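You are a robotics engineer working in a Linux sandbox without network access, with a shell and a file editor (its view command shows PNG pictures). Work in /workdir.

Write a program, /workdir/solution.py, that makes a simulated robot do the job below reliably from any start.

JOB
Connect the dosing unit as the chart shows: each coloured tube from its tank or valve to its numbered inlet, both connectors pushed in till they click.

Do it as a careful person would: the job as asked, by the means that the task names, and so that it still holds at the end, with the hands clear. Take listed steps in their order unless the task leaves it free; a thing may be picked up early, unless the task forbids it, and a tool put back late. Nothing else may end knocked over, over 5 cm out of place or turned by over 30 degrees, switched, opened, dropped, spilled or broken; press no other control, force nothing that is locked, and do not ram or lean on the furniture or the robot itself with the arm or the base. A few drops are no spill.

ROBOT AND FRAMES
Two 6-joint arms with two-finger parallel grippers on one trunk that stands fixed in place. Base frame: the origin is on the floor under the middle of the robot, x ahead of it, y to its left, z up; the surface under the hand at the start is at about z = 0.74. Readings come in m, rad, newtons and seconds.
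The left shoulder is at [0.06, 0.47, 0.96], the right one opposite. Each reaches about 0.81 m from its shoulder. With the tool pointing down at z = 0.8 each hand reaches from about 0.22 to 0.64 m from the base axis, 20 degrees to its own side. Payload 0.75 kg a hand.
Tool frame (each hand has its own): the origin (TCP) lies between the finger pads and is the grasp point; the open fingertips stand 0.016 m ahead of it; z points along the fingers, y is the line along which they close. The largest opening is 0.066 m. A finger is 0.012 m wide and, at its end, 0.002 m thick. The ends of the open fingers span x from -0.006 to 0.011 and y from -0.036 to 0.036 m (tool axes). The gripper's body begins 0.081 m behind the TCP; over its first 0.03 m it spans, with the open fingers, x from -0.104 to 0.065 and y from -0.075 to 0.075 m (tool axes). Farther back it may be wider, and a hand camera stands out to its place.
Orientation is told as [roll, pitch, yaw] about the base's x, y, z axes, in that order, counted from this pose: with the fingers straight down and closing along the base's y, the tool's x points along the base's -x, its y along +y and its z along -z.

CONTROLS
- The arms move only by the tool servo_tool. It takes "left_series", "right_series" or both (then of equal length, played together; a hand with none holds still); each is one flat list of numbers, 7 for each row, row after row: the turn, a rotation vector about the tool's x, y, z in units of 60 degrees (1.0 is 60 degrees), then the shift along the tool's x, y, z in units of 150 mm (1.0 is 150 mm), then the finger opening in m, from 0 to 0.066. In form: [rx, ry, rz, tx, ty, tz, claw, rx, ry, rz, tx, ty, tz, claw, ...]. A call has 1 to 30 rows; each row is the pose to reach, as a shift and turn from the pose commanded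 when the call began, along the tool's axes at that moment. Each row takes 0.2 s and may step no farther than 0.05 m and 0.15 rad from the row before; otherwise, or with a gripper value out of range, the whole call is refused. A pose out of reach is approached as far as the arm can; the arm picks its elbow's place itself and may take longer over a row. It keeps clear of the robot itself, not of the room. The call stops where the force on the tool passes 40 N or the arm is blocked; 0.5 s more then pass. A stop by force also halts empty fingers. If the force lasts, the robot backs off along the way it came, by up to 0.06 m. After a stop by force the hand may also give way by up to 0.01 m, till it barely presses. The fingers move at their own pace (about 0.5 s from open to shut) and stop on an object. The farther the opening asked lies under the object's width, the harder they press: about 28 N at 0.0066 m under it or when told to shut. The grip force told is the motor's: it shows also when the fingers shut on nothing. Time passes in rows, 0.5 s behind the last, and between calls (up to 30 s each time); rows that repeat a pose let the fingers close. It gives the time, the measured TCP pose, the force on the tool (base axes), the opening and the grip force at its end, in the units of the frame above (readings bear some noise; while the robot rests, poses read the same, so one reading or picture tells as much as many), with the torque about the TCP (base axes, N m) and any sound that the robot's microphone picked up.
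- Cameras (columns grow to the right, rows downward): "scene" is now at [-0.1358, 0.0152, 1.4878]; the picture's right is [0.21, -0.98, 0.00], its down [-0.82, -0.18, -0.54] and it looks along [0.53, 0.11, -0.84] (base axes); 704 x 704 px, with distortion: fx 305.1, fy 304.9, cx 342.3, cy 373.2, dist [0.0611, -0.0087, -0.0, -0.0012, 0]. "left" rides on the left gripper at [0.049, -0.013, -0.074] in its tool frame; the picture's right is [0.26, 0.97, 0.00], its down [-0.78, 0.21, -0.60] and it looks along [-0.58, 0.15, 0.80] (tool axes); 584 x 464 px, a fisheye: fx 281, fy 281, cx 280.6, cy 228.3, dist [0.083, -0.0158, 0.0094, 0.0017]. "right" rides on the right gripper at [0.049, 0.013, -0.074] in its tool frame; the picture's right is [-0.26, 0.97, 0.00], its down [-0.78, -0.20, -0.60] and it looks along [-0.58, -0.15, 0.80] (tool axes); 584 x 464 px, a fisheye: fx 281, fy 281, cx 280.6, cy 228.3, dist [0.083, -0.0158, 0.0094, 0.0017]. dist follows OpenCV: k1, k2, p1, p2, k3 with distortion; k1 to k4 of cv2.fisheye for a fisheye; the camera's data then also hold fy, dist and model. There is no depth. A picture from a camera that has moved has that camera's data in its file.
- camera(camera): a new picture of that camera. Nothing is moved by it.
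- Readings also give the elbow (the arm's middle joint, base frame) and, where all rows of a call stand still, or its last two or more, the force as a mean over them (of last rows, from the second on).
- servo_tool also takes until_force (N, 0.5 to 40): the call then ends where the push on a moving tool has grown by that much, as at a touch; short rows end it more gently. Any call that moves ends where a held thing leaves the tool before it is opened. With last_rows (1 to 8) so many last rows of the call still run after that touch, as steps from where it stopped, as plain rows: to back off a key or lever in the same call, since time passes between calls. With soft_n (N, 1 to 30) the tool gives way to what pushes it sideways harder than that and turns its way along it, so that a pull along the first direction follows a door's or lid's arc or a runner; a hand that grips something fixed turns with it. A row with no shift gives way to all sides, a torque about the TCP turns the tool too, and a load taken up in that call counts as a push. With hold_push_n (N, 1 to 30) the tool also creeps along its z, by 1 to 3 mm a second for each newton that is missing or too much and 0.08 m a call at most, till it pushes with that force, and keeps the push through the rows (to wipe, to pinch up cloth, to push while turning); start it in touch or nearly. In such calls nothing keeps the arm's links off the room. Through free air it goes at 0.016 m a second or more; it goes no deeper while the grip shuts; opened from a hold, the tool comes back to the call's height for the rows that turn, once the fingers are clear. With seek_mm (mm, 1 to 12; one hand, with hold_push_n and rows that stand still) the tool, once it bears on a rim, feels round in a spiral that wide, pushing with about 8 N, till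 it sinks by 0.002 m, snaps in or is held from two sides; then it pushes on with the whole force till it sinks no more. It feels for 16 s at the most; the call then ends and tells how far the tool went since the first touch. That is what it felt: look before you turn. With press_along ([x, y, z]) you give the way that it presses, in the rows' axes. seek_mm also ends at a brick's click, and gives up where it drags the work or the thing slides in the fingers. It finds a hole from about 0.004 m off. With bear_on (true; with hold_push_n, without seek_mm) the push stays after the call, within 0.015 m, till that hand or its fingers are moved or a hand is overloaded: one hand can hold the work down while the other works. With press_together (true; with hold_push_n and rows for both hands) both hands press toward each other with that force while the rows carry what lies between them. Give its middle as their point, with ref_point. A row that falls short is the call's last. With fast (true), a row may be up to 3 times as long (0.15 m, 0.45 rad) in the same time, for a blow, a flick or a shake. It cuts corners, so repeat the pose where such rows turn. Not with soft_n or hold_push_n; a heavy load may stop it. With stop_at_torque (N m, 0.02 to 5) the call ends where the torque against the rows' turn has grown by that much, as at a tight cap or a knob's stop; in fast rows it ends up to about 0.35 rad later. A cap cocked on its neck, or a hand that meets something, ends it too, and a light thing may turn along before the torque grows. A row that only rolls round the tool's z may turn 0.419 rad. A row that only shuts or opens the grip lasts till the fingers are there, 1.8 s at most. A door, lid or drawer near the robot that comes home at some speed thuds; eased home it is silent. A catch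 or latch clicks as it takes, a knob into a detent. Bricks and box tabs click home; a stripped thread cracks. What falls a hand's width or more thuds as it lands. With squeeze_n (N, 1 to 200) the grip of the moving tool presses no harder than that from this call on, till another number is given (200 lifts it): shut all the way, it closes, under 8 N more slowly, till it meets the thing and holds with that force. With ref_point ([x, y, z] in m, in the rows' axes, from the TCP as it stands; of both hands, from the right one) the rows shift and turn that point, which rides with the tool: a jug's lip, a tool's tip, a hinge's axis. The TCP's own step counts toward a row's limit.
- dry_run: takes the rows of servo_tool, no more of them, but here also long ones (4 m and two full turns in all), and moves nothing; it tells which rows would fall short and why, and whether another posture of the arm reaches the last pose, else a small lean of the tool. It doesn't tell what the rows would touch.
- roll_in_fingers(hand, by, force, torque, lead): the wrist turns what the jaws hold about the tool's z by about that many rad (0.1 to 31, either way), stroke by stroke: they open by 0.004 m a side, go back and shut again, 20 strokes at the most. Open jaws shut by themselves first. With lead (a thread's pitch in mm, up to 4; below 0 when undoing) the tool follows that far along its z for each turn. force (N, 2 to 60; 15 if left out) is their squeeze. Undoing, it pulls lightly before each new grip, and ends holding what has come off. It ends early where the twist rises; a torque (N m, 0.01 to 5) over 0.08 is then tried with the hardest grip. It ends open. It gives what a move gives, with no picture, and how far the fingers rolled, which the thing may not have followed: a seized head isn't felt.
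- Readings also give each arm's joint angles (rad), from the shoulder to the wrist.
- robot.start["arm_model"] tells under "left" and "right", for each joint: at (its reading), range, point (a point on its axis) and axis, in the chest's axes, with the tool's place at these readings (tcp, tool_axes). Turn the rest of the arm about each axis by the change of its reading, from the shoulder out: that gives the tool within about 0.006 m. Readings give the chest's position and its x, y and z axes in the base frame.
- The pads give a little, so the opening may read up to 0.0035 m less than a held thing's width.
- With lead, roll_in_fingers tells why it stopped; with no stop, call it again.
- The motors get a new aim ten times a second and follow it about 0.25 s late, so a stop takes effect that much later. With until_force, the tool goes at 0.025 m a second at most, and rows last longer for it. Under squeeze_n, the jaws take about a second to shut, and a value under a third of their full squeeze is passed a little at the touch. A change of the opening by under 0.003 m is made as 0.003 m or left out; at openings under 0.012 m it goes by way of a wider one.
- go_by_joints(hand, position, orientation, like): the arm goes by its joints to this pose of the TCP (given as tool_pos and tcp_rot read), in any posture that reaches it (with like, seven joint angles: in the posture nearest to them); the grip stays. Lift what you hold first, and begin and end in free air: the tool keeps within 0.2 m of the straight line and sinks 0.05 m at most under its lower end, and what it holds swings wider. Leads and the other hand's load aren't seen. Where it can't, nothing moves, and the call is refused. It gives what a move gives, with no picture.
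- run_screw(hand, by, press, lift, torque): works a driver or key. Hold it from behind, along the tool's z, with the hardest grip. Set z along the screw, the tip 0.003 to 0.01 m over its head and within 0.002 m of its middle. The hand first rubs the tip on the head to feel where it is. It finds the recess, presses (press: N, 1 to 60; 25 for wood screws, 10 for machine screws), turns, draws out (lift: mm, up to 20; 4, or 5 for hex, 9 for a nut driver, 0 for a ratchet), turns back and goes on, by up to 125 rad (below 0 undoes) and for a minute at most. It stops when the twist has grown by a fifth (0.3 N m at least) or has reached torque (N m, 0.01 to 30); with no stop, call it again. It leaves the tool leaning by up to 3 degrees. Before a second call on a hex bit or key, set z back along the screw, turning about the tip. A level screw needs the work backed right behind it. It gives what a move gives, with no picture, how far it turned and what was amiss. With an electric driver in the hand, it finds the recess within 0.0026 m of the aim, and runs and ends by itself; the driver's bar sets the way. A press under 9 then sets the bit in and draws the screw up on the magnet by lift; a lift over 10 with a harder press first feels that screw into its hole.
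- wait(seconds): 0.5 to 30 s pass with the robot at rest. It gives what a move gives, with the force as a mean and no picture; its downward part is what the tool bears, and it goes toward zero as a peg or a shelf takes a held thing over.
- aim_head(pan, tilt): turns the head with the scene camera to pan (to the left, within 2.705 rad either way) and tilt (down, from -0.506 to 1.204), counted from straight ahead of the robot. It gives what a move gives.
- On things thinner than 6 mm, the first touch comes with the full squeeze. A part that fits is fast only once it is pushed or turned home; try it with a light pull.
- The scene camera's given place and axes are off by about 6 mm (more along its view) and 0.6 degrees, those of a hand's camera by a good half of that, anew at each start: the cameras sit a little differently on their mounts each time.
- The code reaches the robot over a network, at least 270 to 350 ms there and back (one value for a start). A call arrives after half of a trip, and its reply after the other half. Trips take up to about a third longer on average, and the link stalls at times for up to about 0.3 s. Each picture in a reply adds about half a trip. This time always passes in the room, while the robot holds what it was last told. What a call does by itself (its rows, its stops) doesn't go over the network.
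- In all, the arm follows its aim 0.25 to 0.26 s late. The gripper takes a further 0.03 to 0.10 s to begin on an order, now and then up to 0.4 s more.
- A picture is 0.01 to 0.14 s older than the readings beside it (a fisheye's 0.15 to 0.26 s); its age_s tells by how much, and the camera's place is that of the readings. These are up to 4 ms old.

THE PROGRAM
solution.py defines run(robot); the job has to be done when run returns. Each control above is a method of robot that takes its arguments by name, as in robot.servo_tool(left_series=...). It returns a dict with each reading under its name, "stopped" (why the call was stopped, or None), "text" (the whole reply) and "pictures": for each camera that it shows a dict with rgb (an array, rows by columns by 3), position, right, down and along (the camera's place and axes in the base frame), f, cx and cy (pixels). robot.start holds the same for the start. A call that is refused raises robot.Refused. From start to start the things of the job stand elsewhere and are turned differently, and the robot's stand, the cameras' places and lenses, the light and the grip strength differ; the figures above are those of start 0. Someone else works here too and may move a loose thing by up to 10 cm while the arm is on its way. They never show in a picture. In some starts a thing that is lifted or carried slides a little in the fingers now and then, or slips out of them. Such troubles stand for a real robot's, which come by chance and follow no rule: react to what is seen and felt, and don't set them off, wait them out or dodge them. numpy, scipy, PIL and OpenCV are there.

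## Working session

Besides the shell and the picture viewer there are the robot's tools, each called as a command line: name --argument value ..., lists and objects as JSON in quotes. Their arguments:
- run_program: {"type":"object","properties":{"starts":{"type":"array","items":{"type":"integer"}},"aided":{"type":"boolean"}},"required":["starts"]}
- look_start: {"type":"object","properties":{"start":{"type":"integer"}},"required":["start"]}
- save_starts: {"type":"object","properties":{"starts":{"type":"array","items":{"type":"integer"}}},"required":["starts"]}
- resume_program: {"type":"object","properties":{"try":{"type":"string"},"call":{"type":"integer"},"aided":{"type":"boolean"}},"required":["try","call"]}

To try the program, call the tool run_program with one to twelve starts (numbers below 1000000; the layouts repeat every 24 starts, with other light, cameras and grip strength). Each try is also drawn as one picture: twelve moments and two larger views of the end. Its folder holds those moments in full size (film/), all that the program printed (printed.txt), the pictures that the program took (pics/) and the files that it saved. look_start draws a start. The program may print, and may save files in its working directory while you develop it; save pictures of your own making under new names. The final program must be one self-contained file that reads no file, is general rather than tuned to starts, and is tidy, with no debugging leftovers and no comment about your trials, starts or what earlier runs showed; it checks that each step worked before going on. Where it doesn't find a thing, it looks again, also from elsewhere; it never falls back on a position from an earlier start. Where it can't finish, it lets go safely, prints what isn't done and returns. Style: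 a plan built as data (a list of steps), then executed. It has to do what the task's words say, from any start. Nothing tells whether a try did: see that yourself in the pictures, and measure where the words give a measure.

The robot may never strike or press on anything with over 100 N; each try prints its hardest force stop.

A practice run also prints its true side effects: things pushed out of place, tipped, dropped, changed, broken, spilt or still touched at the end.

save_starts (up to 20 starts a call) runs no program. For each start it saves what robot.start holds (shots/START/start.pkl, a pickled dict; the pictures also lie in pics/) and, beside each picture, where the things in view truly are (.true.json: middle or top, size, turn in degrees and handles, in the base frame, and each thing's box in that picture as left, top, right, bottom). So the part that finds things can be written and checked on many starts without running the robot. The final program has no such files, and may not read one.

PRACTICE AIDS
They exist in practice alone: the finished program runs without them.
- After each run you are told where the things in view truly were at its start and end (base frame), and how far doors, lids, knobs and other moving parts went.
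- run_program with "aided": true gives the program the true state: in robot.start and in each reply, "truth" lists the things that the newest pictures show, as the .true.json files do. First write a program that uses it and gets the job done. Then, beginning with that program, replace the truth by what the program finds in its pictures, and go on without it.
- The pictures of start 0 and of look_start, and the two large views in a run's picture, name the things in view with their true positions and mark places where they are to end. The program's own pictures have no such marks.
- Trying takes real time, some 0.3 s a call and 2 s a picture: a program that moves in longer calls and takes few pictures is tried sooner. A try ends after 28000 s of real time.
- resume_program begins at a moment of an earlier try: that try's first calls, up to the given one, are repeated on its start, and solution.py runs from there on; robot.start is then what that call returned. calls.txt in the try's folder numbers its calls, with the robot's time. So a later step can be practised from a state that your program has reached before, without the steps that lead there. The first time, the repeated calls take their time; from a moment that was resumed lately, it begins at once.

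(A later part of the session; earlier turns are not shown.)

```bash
    centre, *beside = view.project(mark.point + np.array([0 * Y, Y, mark.up]) * MM)
    grain = 1 / np.linalg.norm(beside - centre, axis=1)
    half = 1.9 * spread + margin + 1.5 * grain
    grid = np.stack(np.meshgrid(*[np.arange(-h, h, 0.5) for h in half]), -1)
    plane = np.array([Y, mark.up]) * MM
    pixels = view.project(mark.point + grid @ plane)
    if not view.shows(pixels).all():
        return None
    patch = sample(view.rgb, pixels)
    grey = patch.max(-1)
    near = (np.abs(grid) < margin + spread).all(-1)
    paper, ink = np.percentile(grey[near], 85), grey[near].min()
    if ink > 0.72 * paper or paper < 30:
        return None
    blobs, _ = ndimage.label(grey < 0.6 * paper + 0.4 * ink)
    sizes = np.bincount(blobs.ravel())
    sizes[np.r_[0, blobs[0], blobs[-1], blobs[:, 0], blobs[:, -1]]] = 0
    if sizes.max() < 25 * spread.prod():
        return None
    blob = ndimage.binary_dilation(blobs == sizes.argmax(), iterations=3)
    ring = patch[ndimage.binary_dilation(blob, iterations=2) & ~blob]
    paper = np.median(ring, axis=0)
    if np.percentile(np.abs(ring - paper).max(1), 92) > 0.3 * paper.max() or paper.max() <= ink:
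        return None
    weight = ramp(grey, paper.max(), 0.2 * paper.max() + 0.8 * ink)[blob]
    centroid = np.average(grid[blob], axis=0, weights=weight)
    seen = np.sqrt(np.average((grid[blob] - centroid) ** 2, axis=0, weights=weight))
    if (seen < 0.88 * spread).any() or (seen > np.hypot(1.12 * spread, 1.1 * grain)).any():
        return None
    return view.project(mark.point + centroid @ plane)


def find_marks(view, margin, marks=MARKS):
    found = [(mark, find_mark(view, mark, margin)) for mark in marks]
    return [(mark, pixel) for mark, pixel in found if pixel is not None]


def mark_misses(view, camera, found):
    """How far marks lie from where a camera at this pose should see them, in sigmas."""
    local = camera.inward(np.array([mark.point for mark, _ in found]))
    slack = np.array([0.2 if mark.port else 0.4 for mark, _ in found]) * MM
    sigma = np.hypot(0.15, slack * view.focal[0] / np.linalg.norm(local, axis=1))
    return ((view.through_lens(local) - [pixel for _, pixel in found]) / sigma[:, None]).ravel()


def recognise_unit(view, places, turns, spread):
    """Tries camera poses in the unit's frame. Sets the one at which most marks fit, and gives them."""
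    scale = view.focal[0] / np.linalg.norm(places.mean(0)) * MM
    grey = cv2.GaussianBlur(view.rgb.max(-1), (0, 0), 0.7)
    width = int(9 * scale) * 2 + 3
    paper = cv2.morphologyEx(grey, cv2.MORPH_CLOSE, np.ones((width, width), np.uint8))
    dark = cv2.GaussianBlur(ramp((paper - grey) / (paper + 30), 0.12, 0.35), (0, 0), 2.5 * scale)
    dark -= cv2.GaussianBlur(dark, (0, 0), 7 * scale)
    scores = sample(dark, view.through_lens((MARK_POINTS - places[:, None]) @ turns)).sum(1)
    anchors = view.through_lens((MARK_POINTS[[3, 7]] - places[:, None]) @ turns)
    best = ([], view.pose)
    for _ in range(6):
        top = scores.argmax()
        scores[np.abs(anchors - anchors[top]).max((1, 2)) < 8 * scale] = -np.inf
        guess = view.pose = Pose(places[top], turns[top])
        for margin in (9, 6, 4):
            found = find_marks(view, margin)
            if len(found) < 4:
                break
            step, _ = estimate(lambda s: mark_misses(view, guess.nudged(s), found),
                               np.zeros(6), np.diag(np.repeat(spread, 3) ** 2))
            view.pose = guess.nudged(step)
        else:
            fits = np.abs(mark_misses(view, view.pose, found)).reshape(-1, 2).max(1) < 4
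            best = max(best, (list(itertools.compress(found, fits)), view.pose), key=lambda b: len(b[0]))
    found, view.pose = best
    sure = len(found) >= 8 and any(mark.port and not mark.port.startswith("inlet") for mark, _ in found)
    return found if sure else []


# ---------------------------------------------------------------- connectors

def likeness(view, colour, centres, axes):
    """How well a connector at each of these poses explains the picture; about 1 for a real one."""
    across = unit(np.cross(axes, centres - view.pose.pos))

    def shade(name, along, aside):
        spots = np.array(list(itertools.product(along, aside))) * MM
        points = centres[:, None] + axes[:, None] * spots[:, :1] + across[:, None] * spots[:, 1:]
        return view.shade_at(name, points).mean(1)

    barrel = ((-15, -9, -3, 3, 9), (-5.5, 0, 5.5))
    return (0.45 * shade(colour, *barrel) + 0.2 * shade("any", *barrel)
            + 0.1 * shade(colour, (-24, -31), (0,)) + 0.25 * shade("white", (22, 26), (-1.5, 1.5))
            - 0.4 * shade(colour, (-14, -3, 8), (-13, 13)) - 0.15 * shade(colour, (-31,), (-9, 9))
            - 0.2 * shade(colour, (24,), (-5, 0, 5)))


def table_grid(step):
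    x, y = np.meshgrid(np.arange(-0.33, -0.012, step), np.arange(-0.42, 0.48, step), indexing="ij")
    return np.stack([x, y, np.full_like(x, LYING)], -1)


def spot_connectors(view, colour, least=0.6):
    """Rough poses of the connectors of one colour that lie on the table, the clearest first."""
    grid = table_grid(2.5 * MM)
    thick = ndimage.uniform_filter(view.shade_at(colour, grid), (4, 4))
    seeds = grid[thick > 0.6]
    if not len(seeds):
        return []
    headings = np.radians(np.arange(0, 360, 12))
    centres = np.repeat(seeds, len(headings), axis=0)
    axes = np.tile(turn(Z * headings[:, None])[..., 0], (len(seeds), 1))
    scores = likeness(view, colour, centres, axes)
    spotted = []
    while scores.max() > least and len(spotted) < 4:
        top = scores.argmax()
        alike = ((np.linalg.norm(centres - centres[top], axis=1) < 8 * MM) & (axes @ axes[top] > 0.85))
        weight = np.maximum(scores[alike] - scores[top] + 0.08, 0)
        pose = pointing(np.average(centres[alike], axis=0, weights=weight), unit(weight @ axes[alike]))
        spotted.append((scores[top], pose))
        scores[(np.abs(pose.inward(centres)) < np.array([28, 12, 12]) * MM).all(1)] = 0
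    return spotted


def outline(eye):
    """A connector's silhouette from an eye in its own frame: points, normals, and which are spigot."""
    reach = np.linalg.norm(eye[1:])
    away = np.array([0, -eye[1], -eye[2]]) / reach
    aside = np.cross(X, away)
    rows = []
    for (s0, r0), (s1, r1) in zip(PROFILE, PROFILE[1:]):
        slope = (r1 - r0) / (s1 - s0)
        for s in np.arange(s0 + 0.8 * MM, s1, 1.5 * MM):
            radius = r0 + slope * (s - s0)
            cosine = (slope * (s - eye[0]) - radius) / reach
            if abs(cosine) < 1:
                rows += [(s, radius, sign * np.arccos(cosine), slope, 0) for sign in (-1, 1)]
    for s, radius in PROFILE:
        rows += [(s, radius, angle, 0, 1) for angle in np.arange(0, 2 * np.pi, 1.1 * MM / radius)]
    s, radius, angle, slope, rim = np.array(rows).T[..., None]
    radial = np.cos(angle) * away + np.sin(angle) * aside
    points = s * X + radius * radial
    rays = unit(points - eye)
    normals = unit(np.cross(np.where(rim, np.cross(X, radial), X + slope * radial), rays))
    normals *= np.sign((normals * radial).sum(1, keepdims=True))
    spigot = s[:, 0] > SHOULDER
    probes = (points + normals * 0.05 * MM)[:, None] + rays[:, None] * np.arange(-50, 50, 0.5)[:, None] * MM
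    solid = np.interp(probes[..., 0], *PROFILE.T, left=0, right=0) > np.linalg.norm(probes[..., 1:], axis=-1)
    solid &= spigot[:, None] | (probes[..., 0] < SHOULDER)
    tube = (probes[..., 0] < TAIL) & (np.linalg.norm(probes[..., 1:], axis=-1) < TUBE_RADIUS + MM)
    free = ~(solid | tube).any(1)
    return points[free], normals[free], spigot[free]


def fit_connector(view, colour, guess, spread, hand, opening):
    """Fits a connector's silhouette to the picture. Gives its pose and the share of it that fits.

    The spread tells how far off the guess may be: along its x, y, z, then about its y and z.
    """
    def posed(state):
        return guess.nudged(np.r_[state[:3], 0, state[3:5]])

    state, covariance = np.zeros(6), np.diag(np.r_[spread, 0.3] ** 2)
    for reach in (12, 7, 4, 3, 2):
        pose = posed(state)
        points, normals, spigot = outline(pose.inward(view.pose.pos))
        placed = pose.outward(points)
        sight = view.pose.pos + (placed - view.pose.pos)[:, None] * np.linspace(0.3, 1, 60)[:, None]
        pixels = view.project(placed)
        clear = view.shows(pixels, 4) & (finger_depths(hand.inward(sight), opening)[0] < -0.7 * MM).all(1)
        points, pixels, spigot = points[clear], pixels[clear], spigot[clear]
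        across = unit(view.project(pose.outward(points + normals[clear] * 0.1 * MM)) - pixels)
        if len(points) < 20:
            return pose, 0.0

        def fitness(inner, outer):
            inner, outer = (np.where(spigot[:, None], sample(view.shades["white"], side),
                                     sample(view.shades[colour], side)) for side in (inner, outer))
            return inner * (1 - 0.85 * outer)

        edges, seen = view.edges(pixels, across, reach, fitness)
        if seen.sum() < 15:
            return pose, 0.0

        def misses(s):
            off = ((view.project(posed(s).outward(points)) - edges) * across).sum(1) + s[5]
            return off[seen] / 0.5

        state, _ = estimate(misses, np.zeros(6), covariance, state, rounds=2)
    fits = np.abs(misses(state)) < 2
    return posed(state), (fits & ~spigot[seen]).sum() / max((~spigot).sum(), 40)


def finger_outline(opening):
    """Points on the fingers' edges, and points a little farther round each finger."""
    points, ahead = [], []
    for side in (-1, 1):
        for start, end in (FINGER_EDGES + Y * opening / 2) * (1, side, 1):
            count = int(np.clip(np.linalg.norm(end - start) / (3 * MM), 4, 14))
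            on_edge = start + (end - start) * np.linspace(0.12, 0.88, count)[:, None]
            points.append(on_edge)
            ahead.append(on_edge + unit(end - start) * side * 0.1 * MM)
    return np.vstack(points), np.vstack(ahead)
E
cat > src/p3_arm.py <<'E'


# ---------------------------------------------------------------- arms

JOINTS = [0, 1, 3, 4, 5, 6]
STIFFNESS = np.array([58.0, 270.0, 270.0, 70.0, 130.0, 30.0])       # N m / rad
FRICTION = np.array([2.5, 12.0, 10.0, 4.5, 4.5, 3.0]) * 0.001       # rad by which a joint trails
PLAY = np.radians([0.08, 0.06, 0.08, 0.15, 0.2, 0.15])              # of the links against the motors

# What is learnt about an arm: joint offsets, their play, the camera's mount, the unit's place.
OFFSETS, SWAY, MOUNT, PLACE = slice(0, 6), slice(6, 12), slice(12, 18), slice(18, 22)
DOUBT = np.r_[np.radians([1.5, 0.7, 0.8, 2.5, 2.0, 3.0]), PLAY,
              [4.5 * MM] * 3, [np.radians(0.4)] * 3, 12 * MM, 12 * MM, 3 * MM, np.radians(0.8)]


class Kinematics:
    def __init__(self, model, chest, chest_axes):
        self.zero = np.array(model["at"])[JOINTS]
        self.limits = np.array(model["range"])[JOINTS].T
        self.points = np.array(model["point"])[JOINTS] @ chest_axes + chest
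        self.axes = unit(np.array(model["axis"])[JOINTS] @ chest_axes)
        self.tool = Pose(np.array(model["tcp"]) @ chest_axes + chest,
                         Rotation.from_matrix((np.array(model["tool_axes"]) @ chest_axes).T).as_matrix())

    def chain(self, q):
        """The tool's pose and the Jacobian at these joint angles."""
        link, axes, points = Pose(np.zeros(3), np.eye(3)), [], []
        for swing, point, axis in zip(turn(self.axes * (q - self.zero)[:, None]), self.points, self.axes):
            axes.append(link.rot @ axis)
            points.append(link.outward(point))
            link = link @ Pose(point - swing @ point, swing)
        tool, axes = link @ self.tool, np.array(axes)
        return tool, np.vstack([np.cross(axes, tool.pos - np.array(points)).T, axes.T])

    def forward(self, q):
        return self.chain(q)[0]

    def inverse(self, goal, q):
        """Joint angles near q for this pose, or None."""
        for _ in range(30):
            tool, jacobian = self.chain(q)
            miss = np.r_[goal.pos - tool.pos, rotvec(goal.rot @ tool.rot.T)]
            if np.abs(miss).max() < 2e-5:
                return q
            step = np.linalg.solve(jacobian.T @ jacobian + 1e-5 * np.eye(6), jacobian.T @ miss)
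            q = q + step * min(1.0, 0.35 / np.abs(step).max())
        return None


class Arm:
    """One arm with its camera. It learns from every picture where its hand truly is."""

    def __init__(self, robot, side):
        start = robot.start
        self.robot, self.side, self.sign = robot, side, 1 if side == "left" else -1
        self.model = Kinematics(start["arm_model"][side], np.array(start["chest position"]),
                                np.array(start["chest axes"]))
        self.read(start)
        self.commanded = self.model.forward(self.q)
        self.opening = WIDE
        self.trail = np.array([FRICTION, -FRICTION])
        self.told_mount = self.commanded.inverse() @ View(start["pictures"][side]).told
        self.state, self.covariance = np.zeros(len(DOUBT)), np.diag(DOUBT ** 2)
        self.last_seen_at = self.q
        self.white = None
        self.base = Pose(np.zeros(3), np.eye(3))
        self.parking = Pose(np.array([0.3, 0.4 * self.sign, 0.97]), attitude(0, 5))
        self.parked_q = self.model.inverse(self.parking, self.q)

    # -- where the hand is

    def read(self, reply):
        rot = Rotation.from_euler("xyz", reply[f"{self.side}_tcp_rot"]).as_matrix() @ FINGERS_DOWN
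        q = np.array(reply[f"{self.side}_joint angles"])[JOINTS]
        exact = self.model.inverse(Pose(np.array(reply[f"{self.side}_tool_pos"]), rot), q)
        self.q = q if exact is None else exact
        self.width = reply[f"{self.side}_gripper_width"]

    def base_at(self, state):
        return Pose(state[PLACE][:3], turn(Z * state[PLACE][3])) @ self.base

    def hand_at(self, state):
        return self.base_at(state) @ self.model.forward(self.q + state[OFFSETS] + state[SWAY])

    def mount_at(self, state):
        return self.told_mount.nudged(state[MOUNT])

    def camera_at(self, state):
        return self.hand_at(state) @ self.mount_at(state)

    @property
    def hand(self):
        return self.hand_at(self.state)

    def joints_for(self, hand, near=None):
        """The joint readings at which the hand truly has this pose, or None."""
        offset = self.state[OFFSETS] + self.state[SWAY]
        q = self.model.inverse(self.base_at(self.state).inverse() @ hand, (self.q if near is None else near) + offset)
        return None if q is None else q - offset

    def strain(self, hand):
        """What speaks against a pose: joints near their limits, a stretched wrist, the body in the way."""
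        body = hand.outward(HAND_BODY)
        if (body[:, 2] < np.where(body[:, 0] > -8 * MM, UNIT_TOP, TABLE + 25 * MM)).any():
            return np.inf
        q = self.joints_for(hand, self.parked_q)
        if q is None:
            return np.inf
        room = np.minimum(q - self.model.limits[0], self.model.limits[1] - q).min()
        if room < 0.05 or q[4] < 0.15:
            return np.inf
        return 2 * ramp(room, 0.25, 0.05) + 2 * ramp(q[4], 0.45, 0.15)

    # -- moving

    def send(self, poses, opening=None):
        """Commands a series of poses as the motors read them."""
        self.opening = self.opening if opening is None else opening
        for first in range(0, len(poses), 30):
            rows = [self.commanded.inverse() @ pose for pose in poses[first:first + 30]]
            series = [float(number) for row in rows
                      for number in (*(rotvec(row.rot) / np.radians(60)), *(row.pos / 0.15), self.opening)]
            reply = self.robot.servo_tool(**{f"{self.side}_series": series})
            self.read(reply)
            self.commanded = self.model.forward(self.q) if reply["stopped"] else poses[first:first + 30][-1]
            if reply["stopped"]:
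                raise Setback(f"the {self.side} arm was stopped")
        return reply

    def command(self, goals, stride, opening=None):
        poses, last = [], self.commanded
        for goal in goals:
            distance, angle = last.apart(goal)
            count = int(max(distance / stride, angle / min(0.13, 6 * stride))) + 1
            poses += [last.towards(goal, (i + 1) / count) for i in range(count)]
            last = goal
        return self.send(poses, opening)

    def trailing(self, motion):
        """By how much each joint's command has to lead for a motion in these directions."""
        share = ramp(motion, -0.002, 0.002)
        return self.trail[0] * share + self.trail[1] * (1 - share)

    def travel(self, *hands, opening=None, stride=0.035):
        """Takes the hand through these poses."""
        goals, q = [], self.q
        for hand in hands:
            before, q = q, self.joints_for(hand, q)
            if q is None:
                raise Setback(f"the {self.side} arm cannot reach there")
            goals.append(self.model.forward(q + self.trailing(q - before)))
        return self.command(goals, stride, opening)

    def creep(self, hand):
        """A short, slow move, from which the joints' trailing is learnt. Gives the distance left."""
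        before = self.q
        self.travel(hand, stride=5 * MM)
        lead = self.model.inverse(self.commanded, self.q)
        if lead is not None:
            lead, moved = lead - self.q, self.q - before
            for way, sign in enumerate((1, -1)):
                error = lead - self.trail[way]
                error *= (sign * moved > 0.003) | ((sign * error > 0) & (np.abs(moved) <= 0.003))
                self.trail[way] += 0.7 * error
                self.trail[1 - way] += 0.35 * error
        return np.linalg.norm(self.hand.outward(PAD) - hand.outward(PAD))

    def grip(self, opening):
        self.send([self.commanded] * 2, opening)

    def relax(self):
        """Stays where it is and stops pressing."""
        self.command([self.model.forward(self.q + self.trail.mean(0))], 0.03)

    def park(self):
        here = self.model.forward(self.q)
        lifted = here.shifted(Z * max(0.0, TABLE_IN_BASE + 0.14 - here.pos[2]))
        self.command([lifted, self.parking], 0.04)

    # -- looking

    def picture(self):
        view = View(self.robot.camera(camera=self.side)["pictures"][self.side], self.white)
        self.white = view.white
        exact = self.model.inverse(view.told @ self.told_mount.inverse(), self.q)
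        self.q = self.q if exact is None else exact
        kept = np.exp(-np.abs(self.q - self.last_seen_at).max() / 0.4 - 0.05)
        fade = np.ones(len(DOUBT))
        fade[SWAY] = kept
        self.state, self.covariance = self.state * fade, self.covariance * np.outer(fade, fade)
        self.covariance[SWAY, SWAY] += np.diag(PLAY ** 2) * (1 - kept ** 2)
        self.last_seen_at = self.q
        view.pose = self.camera_at(self.state)
        return view

    def learn(self, view, found):
        if found:
            self.state, self.covariance = estimate(lambda s: mark_misses(view, self.camera_at(s), found),
                                                   self.state, self.covariance, rounds=5)
        view.pose, view.found = self.camera_at(self.state), found

    def look(self, marks=MARKS, margin=5):
        view = self.picture()
        self.learn(view, find_marks(view, margin, marks))
        return view

    def recognise(self):
        """Looks for the unit without trusting the arm's readings. Gives the view if it is found."""
        view = self.picture()
        swings = turn(np.radians(list(itertools.product(np.arange(-10, 10.1, 1.0), repeat=3))))
        found = recognise_unit(view, np.tile(view.pose.pos, (len(swings), 1)), swings @ view.pose.rot, (0.015, 0.05))
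        self.learn(view, found)
        return view if found else None

    def learn_mount(self, views):
        """Measures where the camera sits from the open fingers, dark in all of the views."""
        view = views[0]
        view.rgb = np.max([other.rgb for other in views], axis=0)
        grey = view.rgb.max(-1)
        points, ahead = finger_outline(WIDE)

        def seen_from(mount):
            view.pose = mount
            along = unit(view.project(ahead) - view.project(points))
            return view.project(points), np.stack([along[:, 1], -along[:, 0]], 1)

        mount = self.mount_at(self.state)
        normals = seen_from(mount)[1]
        shifts = np.array(list(itertools.product(np.arange(-10, 10.1), repeat=3))) * MM
        pixels = view.project(points - shifts[:, None])
        contrast = (sample(grey, pixels + 2.5 * normals) - sample(grey, pixels - 2.5 * normals)).clip(-50, 50)
        mount, state = mount.shifted(shifts[contrast.sum(1).argmax()]), None
        for reach in (6, 3, 2):
            pixels, normals = seen_from(mount)
            edges, seen = view.edges(pixels, normals, reach, lambda a, b: sample(grey, b) > sample(grey, a))
            if seen.mean() < 0.5:
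                raise Setback(f"the {self.side} camera does not show its fingers")

            def misses(s):
                return ((view.through_lens(self.mount_at(s).inward(points)) - edges) * normals).sum(1)[seen] / 0.8

            state, covariance = estimate(misses, self.state, self.covariance, state)
            mount = self.mount_at(state)
        self.state, self.covariance = state, covariance
E
cat > lib.py <<'E'
import pickle,json,sys
for f in ('p1_parts','p2_vision','p3_arm'): exec(compile(open(f'/workdir/src/{f}.py').read(),f'/workdir/src/{f}.py','exec'))
from mont import mont
np.set_printoptions(precision=2,suppress=True,linewidth=200)
E
cat > t13.py <<'E'
from lib import *
import time
SH={0:0,4:-.1,6:0,8:.05,15:-.1,23:0}
def scene_unit(view):
    x,y,yaw=np.meshgrid(np.arange(.42,.62,.004),np.arange(-.22,.22,.004),np.radians(np.arange(-9,9.1,1.5)))
    origins=np.stack([x.ravel(),y.ravel(),np.full(x.size,TABLE_IN_BASE-TABLE)],1);back=turn(-Z*yaw.reshape(-1,1))
    return recognise_unit(view,np.einsum('nij,nj->ni',back,view.told.pos-origins),back@view.told.rot,(.008,.012))
for st in SH:
    L=pickle.load(open(f'runs/012_start{st}/log.pkl','rb'))
    t=time.time();v=View([o['pictures']['scene'] for o in L[1:] if 'scene' in o.get('pictures',{})][0]);f=scene_unit(v)
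    base=v.pose@v.told.inverse();print(st,len(f),base.inverse().pos*1e3,np.degrees(rotvec(base.rot)),time.time()-t)
    O=np.array([.5259,.005+SH[st],.7856])
    T=[x for x in json.load(open(f'shots/{st}/pics/000_scene.true.json'))['things'] if 'connector' in x['name']]
    def err(col,p):
        t=min((x for x in T if x['name'].startswith(col)),key=lambda x:np.linalg.norm(x['centre']-O-p.pos))
        return ((p.pos-t['centre']+O)*1e3).round(1).tolist(),round((np.degrees(np.arctan2(p.rot[1,0],p.rot[0,0]))-t['yaw']-90+180)%360-180,1),round(np.degrees(p.rot[2,0]),1)
    t=time.time()
    for col in COLOURS: print('  ',col,[(round(s,2),)+err(col,p) for s,p in spot_connectors(v,col,.4)])
    print(time.time()-t)
    class R: start=L[0]
    for side in('left','right'):
        pics=[o for o in L[1:] if 'pose' in o and o['pose'][0]==side];pics=[pics[i] for i in (1,0,5,6,2,3,4)]
        it=iter(pics);R.camera=staticmethod(lambda camera:next(it))
        a=Arm(R,side);a.base=pointing(np.zeros(3),unit(base.rot[:,0]*[1,1,0]));a.base.pos=-a.base.rot@(base.inverse().pos*[1,1,0]+Z*(TABLE_IN_BASE-TABLE));views=[]
        for k,o in enumerate(pics):
            a.q=o['pose'][3];t=time.time();before=a.hand
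            v=a.recognise() if k==0 else a.look(margin=7)
            if v is None: print('NOT FOUND');break
            views.append(v);d=a.hand.apart(before)
            s=''
            if k in(4,5):
              for col in COLOURS:
                for sc,p in spot_connectors(v,col):
                    if np.linalg.norm(p.pos-v.pose.pos)>.19: continue
                    p2,g=fit_connector(v,col,p,[.006,.006,.002,.07,.15],a.hand,o['pose'][4]);s+=f'\n        {col} {sc:.2f} {err(col,p)} -> {g:.2f} {err(col,p2)}'
            print('   ',side,k,len(v.found),'dq %.1f'%(np.abs(a.q-o['pose'][3]).max()*1e3),'jump %.1f %.2f'%(d[0]*1e3,np.degrees(d[1])),'res',np.abs(mark_misses(v,v.pose,v.found)).max().round(1) if v.found else '','%.1fs'%(time.time()-t),s)
            if k==3:
                m0=a.mount_at(a.state).pos-a.told_mount.pos;a.learn_mount(views);print('    mount',m0*1e3,(a.mount_at(a.state).pos-a.told_mount.pos)*1e3,np.degrees(a.state[OFFSETS]),(a.base_at(a.state).inverse().pos-O)*1e3)
E
python3 t13.py 2>&1 | sed 's/np.float64//g;s/np.float32//g' > v/t13.txt; head -90 v/t13.txt
```

```text
0 9 [530.96   7.91 788.26] [ 0.21 -0.09 -0.37] 0.948749303817749
   blue [((1.0), [-0.1, -0.5, 0.3], (1.7), (0.0)), ((0.99), [0.7, -0.6, 0.3], (4.0), (0.0)), ((0.63), [-29.6, 7.7, 0.3], (172.7), (0.0)), ((0.51), [-26.9, 8.0, 0.3], (174.4), (0.0))]
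   purple [((1.0), [1.0, 0.0, 0.3], (-1.0), (0.0)), ((0.96), [1.0, -0.6, 0.3], (-1.0), (0.0)), ((0.54), [-27.6, 0.5, 0.3], (176.7), (0.0)), ((0.49), [-29.8, 1.1, 0.3], (172.6), (0.0))]
   pink [((0.96), [2.2, -0.0, 0.3], (2.6), (0.0)), ((0.96), [1.7, -0.9, 0.3], (2.4), (0.0)), ((0.56), [-118.1, -134.6, 0.3], (-165.5), (0.0)), ((0.51), [-87.0, -130.2, 0.3], (14.0), (0.0))]
   yellow [((0.86), [2.7, -0.0, 0.3], (1.0), (0.0)), ((0.82), [2.8, 0.1, 0.3], (1.0), (0.0)), ((0.68), [-234.8, 510.1, 0.3], (-178.5), (0.0)), ((0.65), [-1.8, 513.1, 0.3], (11.0), (0.0))]
   green [((0.97), [0.5, 0.8, 0.3], (-0.1), (0.0)), ((0.97), [-0.5, -0.3, 0.3], (-0.1), (0.0)), ((0.5), [-29.3, 6.6, 0.3], (162.4), (0.0)), ((0.46), [-29.2, 5.9, 0.3], (162.3), (0.0))]
0.9231622219085693
    left 0 15 dq 3.7 jump 12.7 3.70 res 0.5 0.5s 
    left 1 13 dq 1.2 jump 1.0 0.27 res 0.8 0.0s 
    left 2 4 dq 5.3 jump 2.7 0.42 res 0.7 0.0s 
    left 3 9 dq 2.9 jump 1.9 0.10 res 0.9 0.1s 
    mount [0.57 4.66 0.78] [-0.15  4.39  4.01] [-0.62 -0.22  0.26  2.06 -0.07  1.87] [-0.02 -0.19 -0.65]
    left 4 11 dq 4.5 jump 0.8 0.20 res 0.5 0.3s 
        purple 1.00 ([0.8, -0.7, 0.3], (-1.0), (0.0)) -> 0.95 ([1.1, 0.1, -1.2], (-0.6), (-0.5))
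    left 5 7 dq 1.3 jump 0.6 0.05 res 0.7 0.4s 
    left 6 3 dq 8.1 jump 1.4 0.30 res 0.9 0.0s 
    right 0 11 dq 2.5 jump 10.5 6.70 res 0.7 0.4s 
    right 1 6 dq 2.3 jump 2.4 0.12 res 0.5 0.0s 
    right 2 4 dq 2.4 jump 0.9 0.25 res 0.2 0.0s 
    right 3 2 dq 3.2 jump 0.6 0.12 res 0.2 0.0s 
    mount [-0.36 -0.98 -2.05] [-0.18 -1.84 -2.24] [ 0.97  0.33 -0.11 -3.53 -0.36 -2.8 ] [ 1.26 -1.93 -0.1 ]
    right 4 13 dq 5.7 jump 0.8 0.11 res 0.6 0.2s 
    right 5 10 dq 1.1 jump 1.0 0.09 res 0.3 0.3s 
    right 6 2 dq 2.0 jump 0.7 0.18 res 0.3 0.0s 
4 8 [530.89 -97.41 784.63] [ 0.34  0.02 -0.24] 0.9607174396514893
   blue [((0.99), [-0.4, -1.1, 0.3], (-0.0), (0.0)), ((0.99), [0.1, -0.6, 0.3], (-0.0), (0.0)), ((0.47), [-28.0, 6.9, 0.3], (165.8), (0.0))]
   purple [((0.99), [1.9, 0.0, -0.7], (0.0), (0.0)), ((0.99), [1.9, 0.0, 0.3], (0.0), (0.0)), ((0.49), [-28.6, 0.7, 0.3], (177.3), (0.0)), ((0.45), [-28.1, 1.3, -0.7], (174.0), (0.0))]
   pink [((0.94), [2.4, -0.9, 0.3], (1.0), (0.0)), ((0.92), [2.0, -1.0, 0.3], (1.0), (0.0)), ((0.54), [-204.1, 74.2, 0.3], (116.9), (0.0)), ((0.49), [-27.8, 4.9, 0.3], (-173.8), (0.0))]
   yellow [((0.92), [2.6, -1.5, 0.3], (-2.0), (0.0)), ((0.85), [3.5, -2.2, 0.3], (-3.0), (0.0)), ((0.68), [44.9, -214.2, 0.3], (21.2), (0.0)), ((0.68), [-191.3, -214.3, 0.3], (-159.0), (0.0))]
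   green [((0.99), [-0.1, -0.8, 0.3], (0.4), (0.0)), ((0.97), [-0.6, -0.3, 0.3], (0.7), (0.0)), ((0.46), [-26.1, -15.4, 0.3], (176.4), (0.0)), ((0.46), [-25.2, -15.1, 0.3], (174.4), (0.0))]
0.6268477439880371
    left 0 12 dq 1.9 jump 11.9 2.00 res 0.7 0.4s 
    left 1 13 dq 1.1 jump 1.8 0.10 res 0.7 0.0s 
    left 2 3 dq 2.7 jump 1.1 0.25 res 0.3 0.0s 
    left 3 8 dq 3.5 jump 1.2 0.18 res 0.5 0.0s 
    mount [1.38 0.61 1.04] [ 0.54 -0.56  2.56] [ 0.73  0.   -0.08 -1.65 -1.11  0.87] [4.66 1.15 0.01]
    left 4 11 dq 3.7 jump 0.6 0.13 res 0.6 0.2s 
        pink 1.00 ([0.7, -0.7, 0.3], (1.0), (0.0)) -> 0.92 ([1.2, 0.0, -0.7], (0.2), (-1.3))
        pink 0.64 ([4.6, 1.2, 0.3], (-4.5), (0.0)) -> 0.98 ([1.0, 0.6, -0.8], (-0.7), (-0.3))
    left 5 5 dq 1.8 jump 0.5 0.11 res 0.9 0.3s 
    left 6 2 dq 7.2 jump 0.4 0.21 res 0.1 0.0s 
    right 0 12 dq 5.2 jump 24.9 4.19 res 0.9 0.3s 
    right 1 8 dq 3.1 jump 2.8 1.48 res 0.7 0.0s 
    right 2 7 dq 3.7 jump 1.2 0.16 res 0.3 0.0s 
    right 3 9 dq 4.3 jump 1.2 0.23 res 0.6 0.0s 
    mount [-1.49  2.05  3.15] [-0.46  1.12  4.92] [-1.34 -0.23  0.06  4.37  2.31 -0.75] [-7.37  3.71  0.11]
    right 4 7 dq 2.3 jump 0.8 0.13 res 0.6 0.2s 
        purple 1.00 ([0.8, 0.5, -0.7], (0.0), (0.0)) -> 0.93 ([0.9, -0.1, -1.8], (-0.5), (-2.3))
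        purple 0.90 ([2.2, -0.1, 0.3], (0.0), (0.0)) -> 1.00 ([0.2, 0.2, 0.7], (-0.2), (-0.4))
    right 5 8 dq 4.1 jump 1.1 0.15 res 1.0 0.4s 
    right 6 4 dq 10.3 jump 0.9 0.49 res 0.5 0.0s 
6 15 [533.93   5.52 780.81] [ 0.21 -0.01 -0.35] 0.9069244861602783
   blue [((1.0), [0.4, -0.8, 0.3], (1.0), (0.0)), ((0.99), [-0.9, 0.8, 0.3], (1.0), (0.0)), ((0.42), [-23.1, 20.3, 0.3], (166.9), (0.0)), ((0.41), [-23.6, 17.2, 0.3], (-170.7), (0.0))]
   purple [((0.99), [1.3, 0.0, 0.3], (-2.0), (0.0)), ((0.98), [1.6, 0.0, 0.3], (-2.0), (0.0)), ((0.5), [-27.7, 5.9, 0.3], (177.7), (0.0)), ((0.47), [-28.0, 5.1, 0.3], (176.8), (0.0))]
   pink [((0.99), [0.4, -0.8, 0.3], (2.0), (0.0)), ((0.97), [1.4, -1.4, 0.3], (2.0), (0.0)), ((0.49), [-24.2, 15.5, 0.3], (158.0), (0.0)), ((0.44), [-24.5, 15.3, 0.3], (161.8), (0.0))]
   yellow [((0.85), [2.3, -0.3, 0.3], (3.0), (0.0)), ((0.84), [3.0, -0.6, 0.3], (3.0), (0.0)), ((0.84), [-191.7, 499.0, 0.3], (-177.0), (0.0)), ((0.74), [-136.9, 499.3, 0.3], (8.1), (0.0))]
   green [((0.96), [0.4, 0.2, 0.3], (-4.5), (0.0)), ((0.96), [0.6, -0.1, 0.3], (-3.7), (0.0)), ((0.51), [-29.8, 1.1, 0.3], (165.5), (0.0)), ((0.5), [-30.2, 0.3, 0.3], (167.3), (0.0))]
0.5918221473693848
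    left 0 12 dq 1.4 jump 16.0 2.57 res 0.7 0.4s 
    left 1 9 dq 3.6 jump 1.8 0.64 res 0.9 0.0s 
    left 2 5 dq 2.2 jump 1.0 0.32 res 1.1 0.0s 
    left 3 7 dq 4.0 jump 0.6 0.19 res 0.9 0.0s 
    mount [-1.08 -0.87  3.08] [-1.86 -2.37  4.35] [-0.22 -0.16  0.22 -0.27  1.5   2.39] [-2.93  2.69  0.45]
    left 4 10 dq 4.0 jump 0.8 0.14 res 0.5 0.2s 
        purple 1.00 ([1.0, 0.4, 0.3], (-2.0), (0.0)) -> 0.92 ([1.2, 0.2, -1.2], (-0.4), (-0.8))
        pink 1.00 ([-1.0, 0.8, 0.3], (2.0), (0.0)) -> 0.91 ([-0.4, -0.3, 1.1], (1.6), (-2.2))
    left 5 7 dq 2.9 jump 0.7 0.13 res 0.7 0.4s 
    left 6 3 dq 3.9 jump 1.2 0.10 res 0.6 0.0s 
    right 0 11 dq 3.6 jump 6.9 2.38 res 0.8 0.4s 
    right 1 10 dq 4.8 jump 8.5 0.57 res 2.1 0.0s 
    right 2 5 dq 2.2 jump 3.6 0.37 res 0.3 0.0s 
    right 3 4 dq 2.3 jump 0.8 0.09 res 1.2 0.0s 
    mount [ 6.43  2.49 -6.11] [ 8.39  0.6  -8.66] [-0.36  0.36 -0.51 -0.03  2.15 -0.57] [-3.55 -1.35 -0.18]
    right 4 12 dq 2.2 jump 1.2 0.14 res 0.8 0.2s 
        yellow 1.00 ([1.0, -1.0, 0.3], (3.0), (0.0)) -> 0.92 ([0.7, -0.3, -0.9], (-0.4), (-1.1))
    right 5 8 dq 5.1 jump 1.4 0.18 res 0.3 0.3s 
    right 6 2 dq 12.3 jump 0.7 0.31 res 0.2 0.0s 
8 14 [530.65  62.71 790.62] [-0.09  0.03 -0.26] 0.8960592746734619
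   blue [((1.0), [0.4, -0.5, 0.3], (3.7), (0.0)), ((0.99), [0.2, 0.1, 0.3], (2.1), (0.0)), ((0.63), [-28.3, -5.7, 0.3], (-178.1), (0.0)), ((0.56), [-29.3, -5.1, 0.3], (176.8), (0.0))]
   purple [((0.97), [-0.6, -0.5, 0.3], (-1.0), (0.0)), ((0.96), [-1.2, -0.6, 0.3], (-2.1), (0.0)), ((0.57), [-29.6, -0.5, 0.3], (179.0), (0.0)), ((0.54), [-31.6, -0.6, 0.3], (176.2), (0.0))]
   pink [((0.99), [-0.1, -0.9, 0.3], (-3.8), (0.0)), ((0.97), [-0.1, -0.1, 0.3], (-3.7), (0.0)), ((0.51), [-30.7, -1.8, 0.3], (174.4), (0.0)), ((0.5), [-30.2, -0.3, 0.3], (165.2), (0.0))]
   yellow [((0.93), [1.3, -0.5, 0.3], (-3.0), (0.0)), ((0.9), [1.4, -0.5, 0.3], (-2.9), (0.0)), ((0.73), [-222.4, -302.6, 0.3], (178.4), (0.0)), ((0.69), [-223.0, 385.5, 0.3], (177.4), (0.0))]
   green [((0.98), [-1.1, 1.0, 0.3], (3.0), (0.0)), ((0.96), [-1.4, 1.3, 0.3], (3.0), (0.0)), ((0.48), [-29.5, 1.5, 0.3], (-179.5), (0.0)), ((0.45), [-30.2, 1.7, 0.3], (-177.1), (0.0))]
0.6791672706604004
    left 0 13 dq 6.0 jump 3.6 3.59 res 1.1 0.4s 
    left 1 10 dq 2.2 jump 3.3 0.19 res 1.1 0.0s 
    left 2 10 dq 2.4 jump 1.7 0.18 res 1.3 0.0s 
    left 3 7 dq 1.3 jump 1.7 0.18 res 0.5 0.0s 
    mount [-0.11  4.32 -2.63] [-2.    1.34 -1.33] [ 0.05 -0.14  0.35  0.14 -1.65  3.09] [ 4.15  1.5  -1.39]
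    left 4 10 dq 4.0 jump 0.8 0.11 res 0.8 0.2s 
```

```bash
cd /workdir && ls
```

```text
an.py
an2.py
ba0.pkl
ba0.py
body.py
core0.py
exp1.py
exp2.py
exp3.py
exp4.py
exphead.py
kin0.py
lib.py
mont.py
pics
runs
shots
solution.py
src
start0
t1.py
t10.py
t11.py
t12.py
t13.py
t2.pkl
t2.py
t3.py
t4.pkl
t4.py
t5.pkl
t5.py
t6.py
t7.py
t8.py
t9.py
tri.py
v
vis0.py
```

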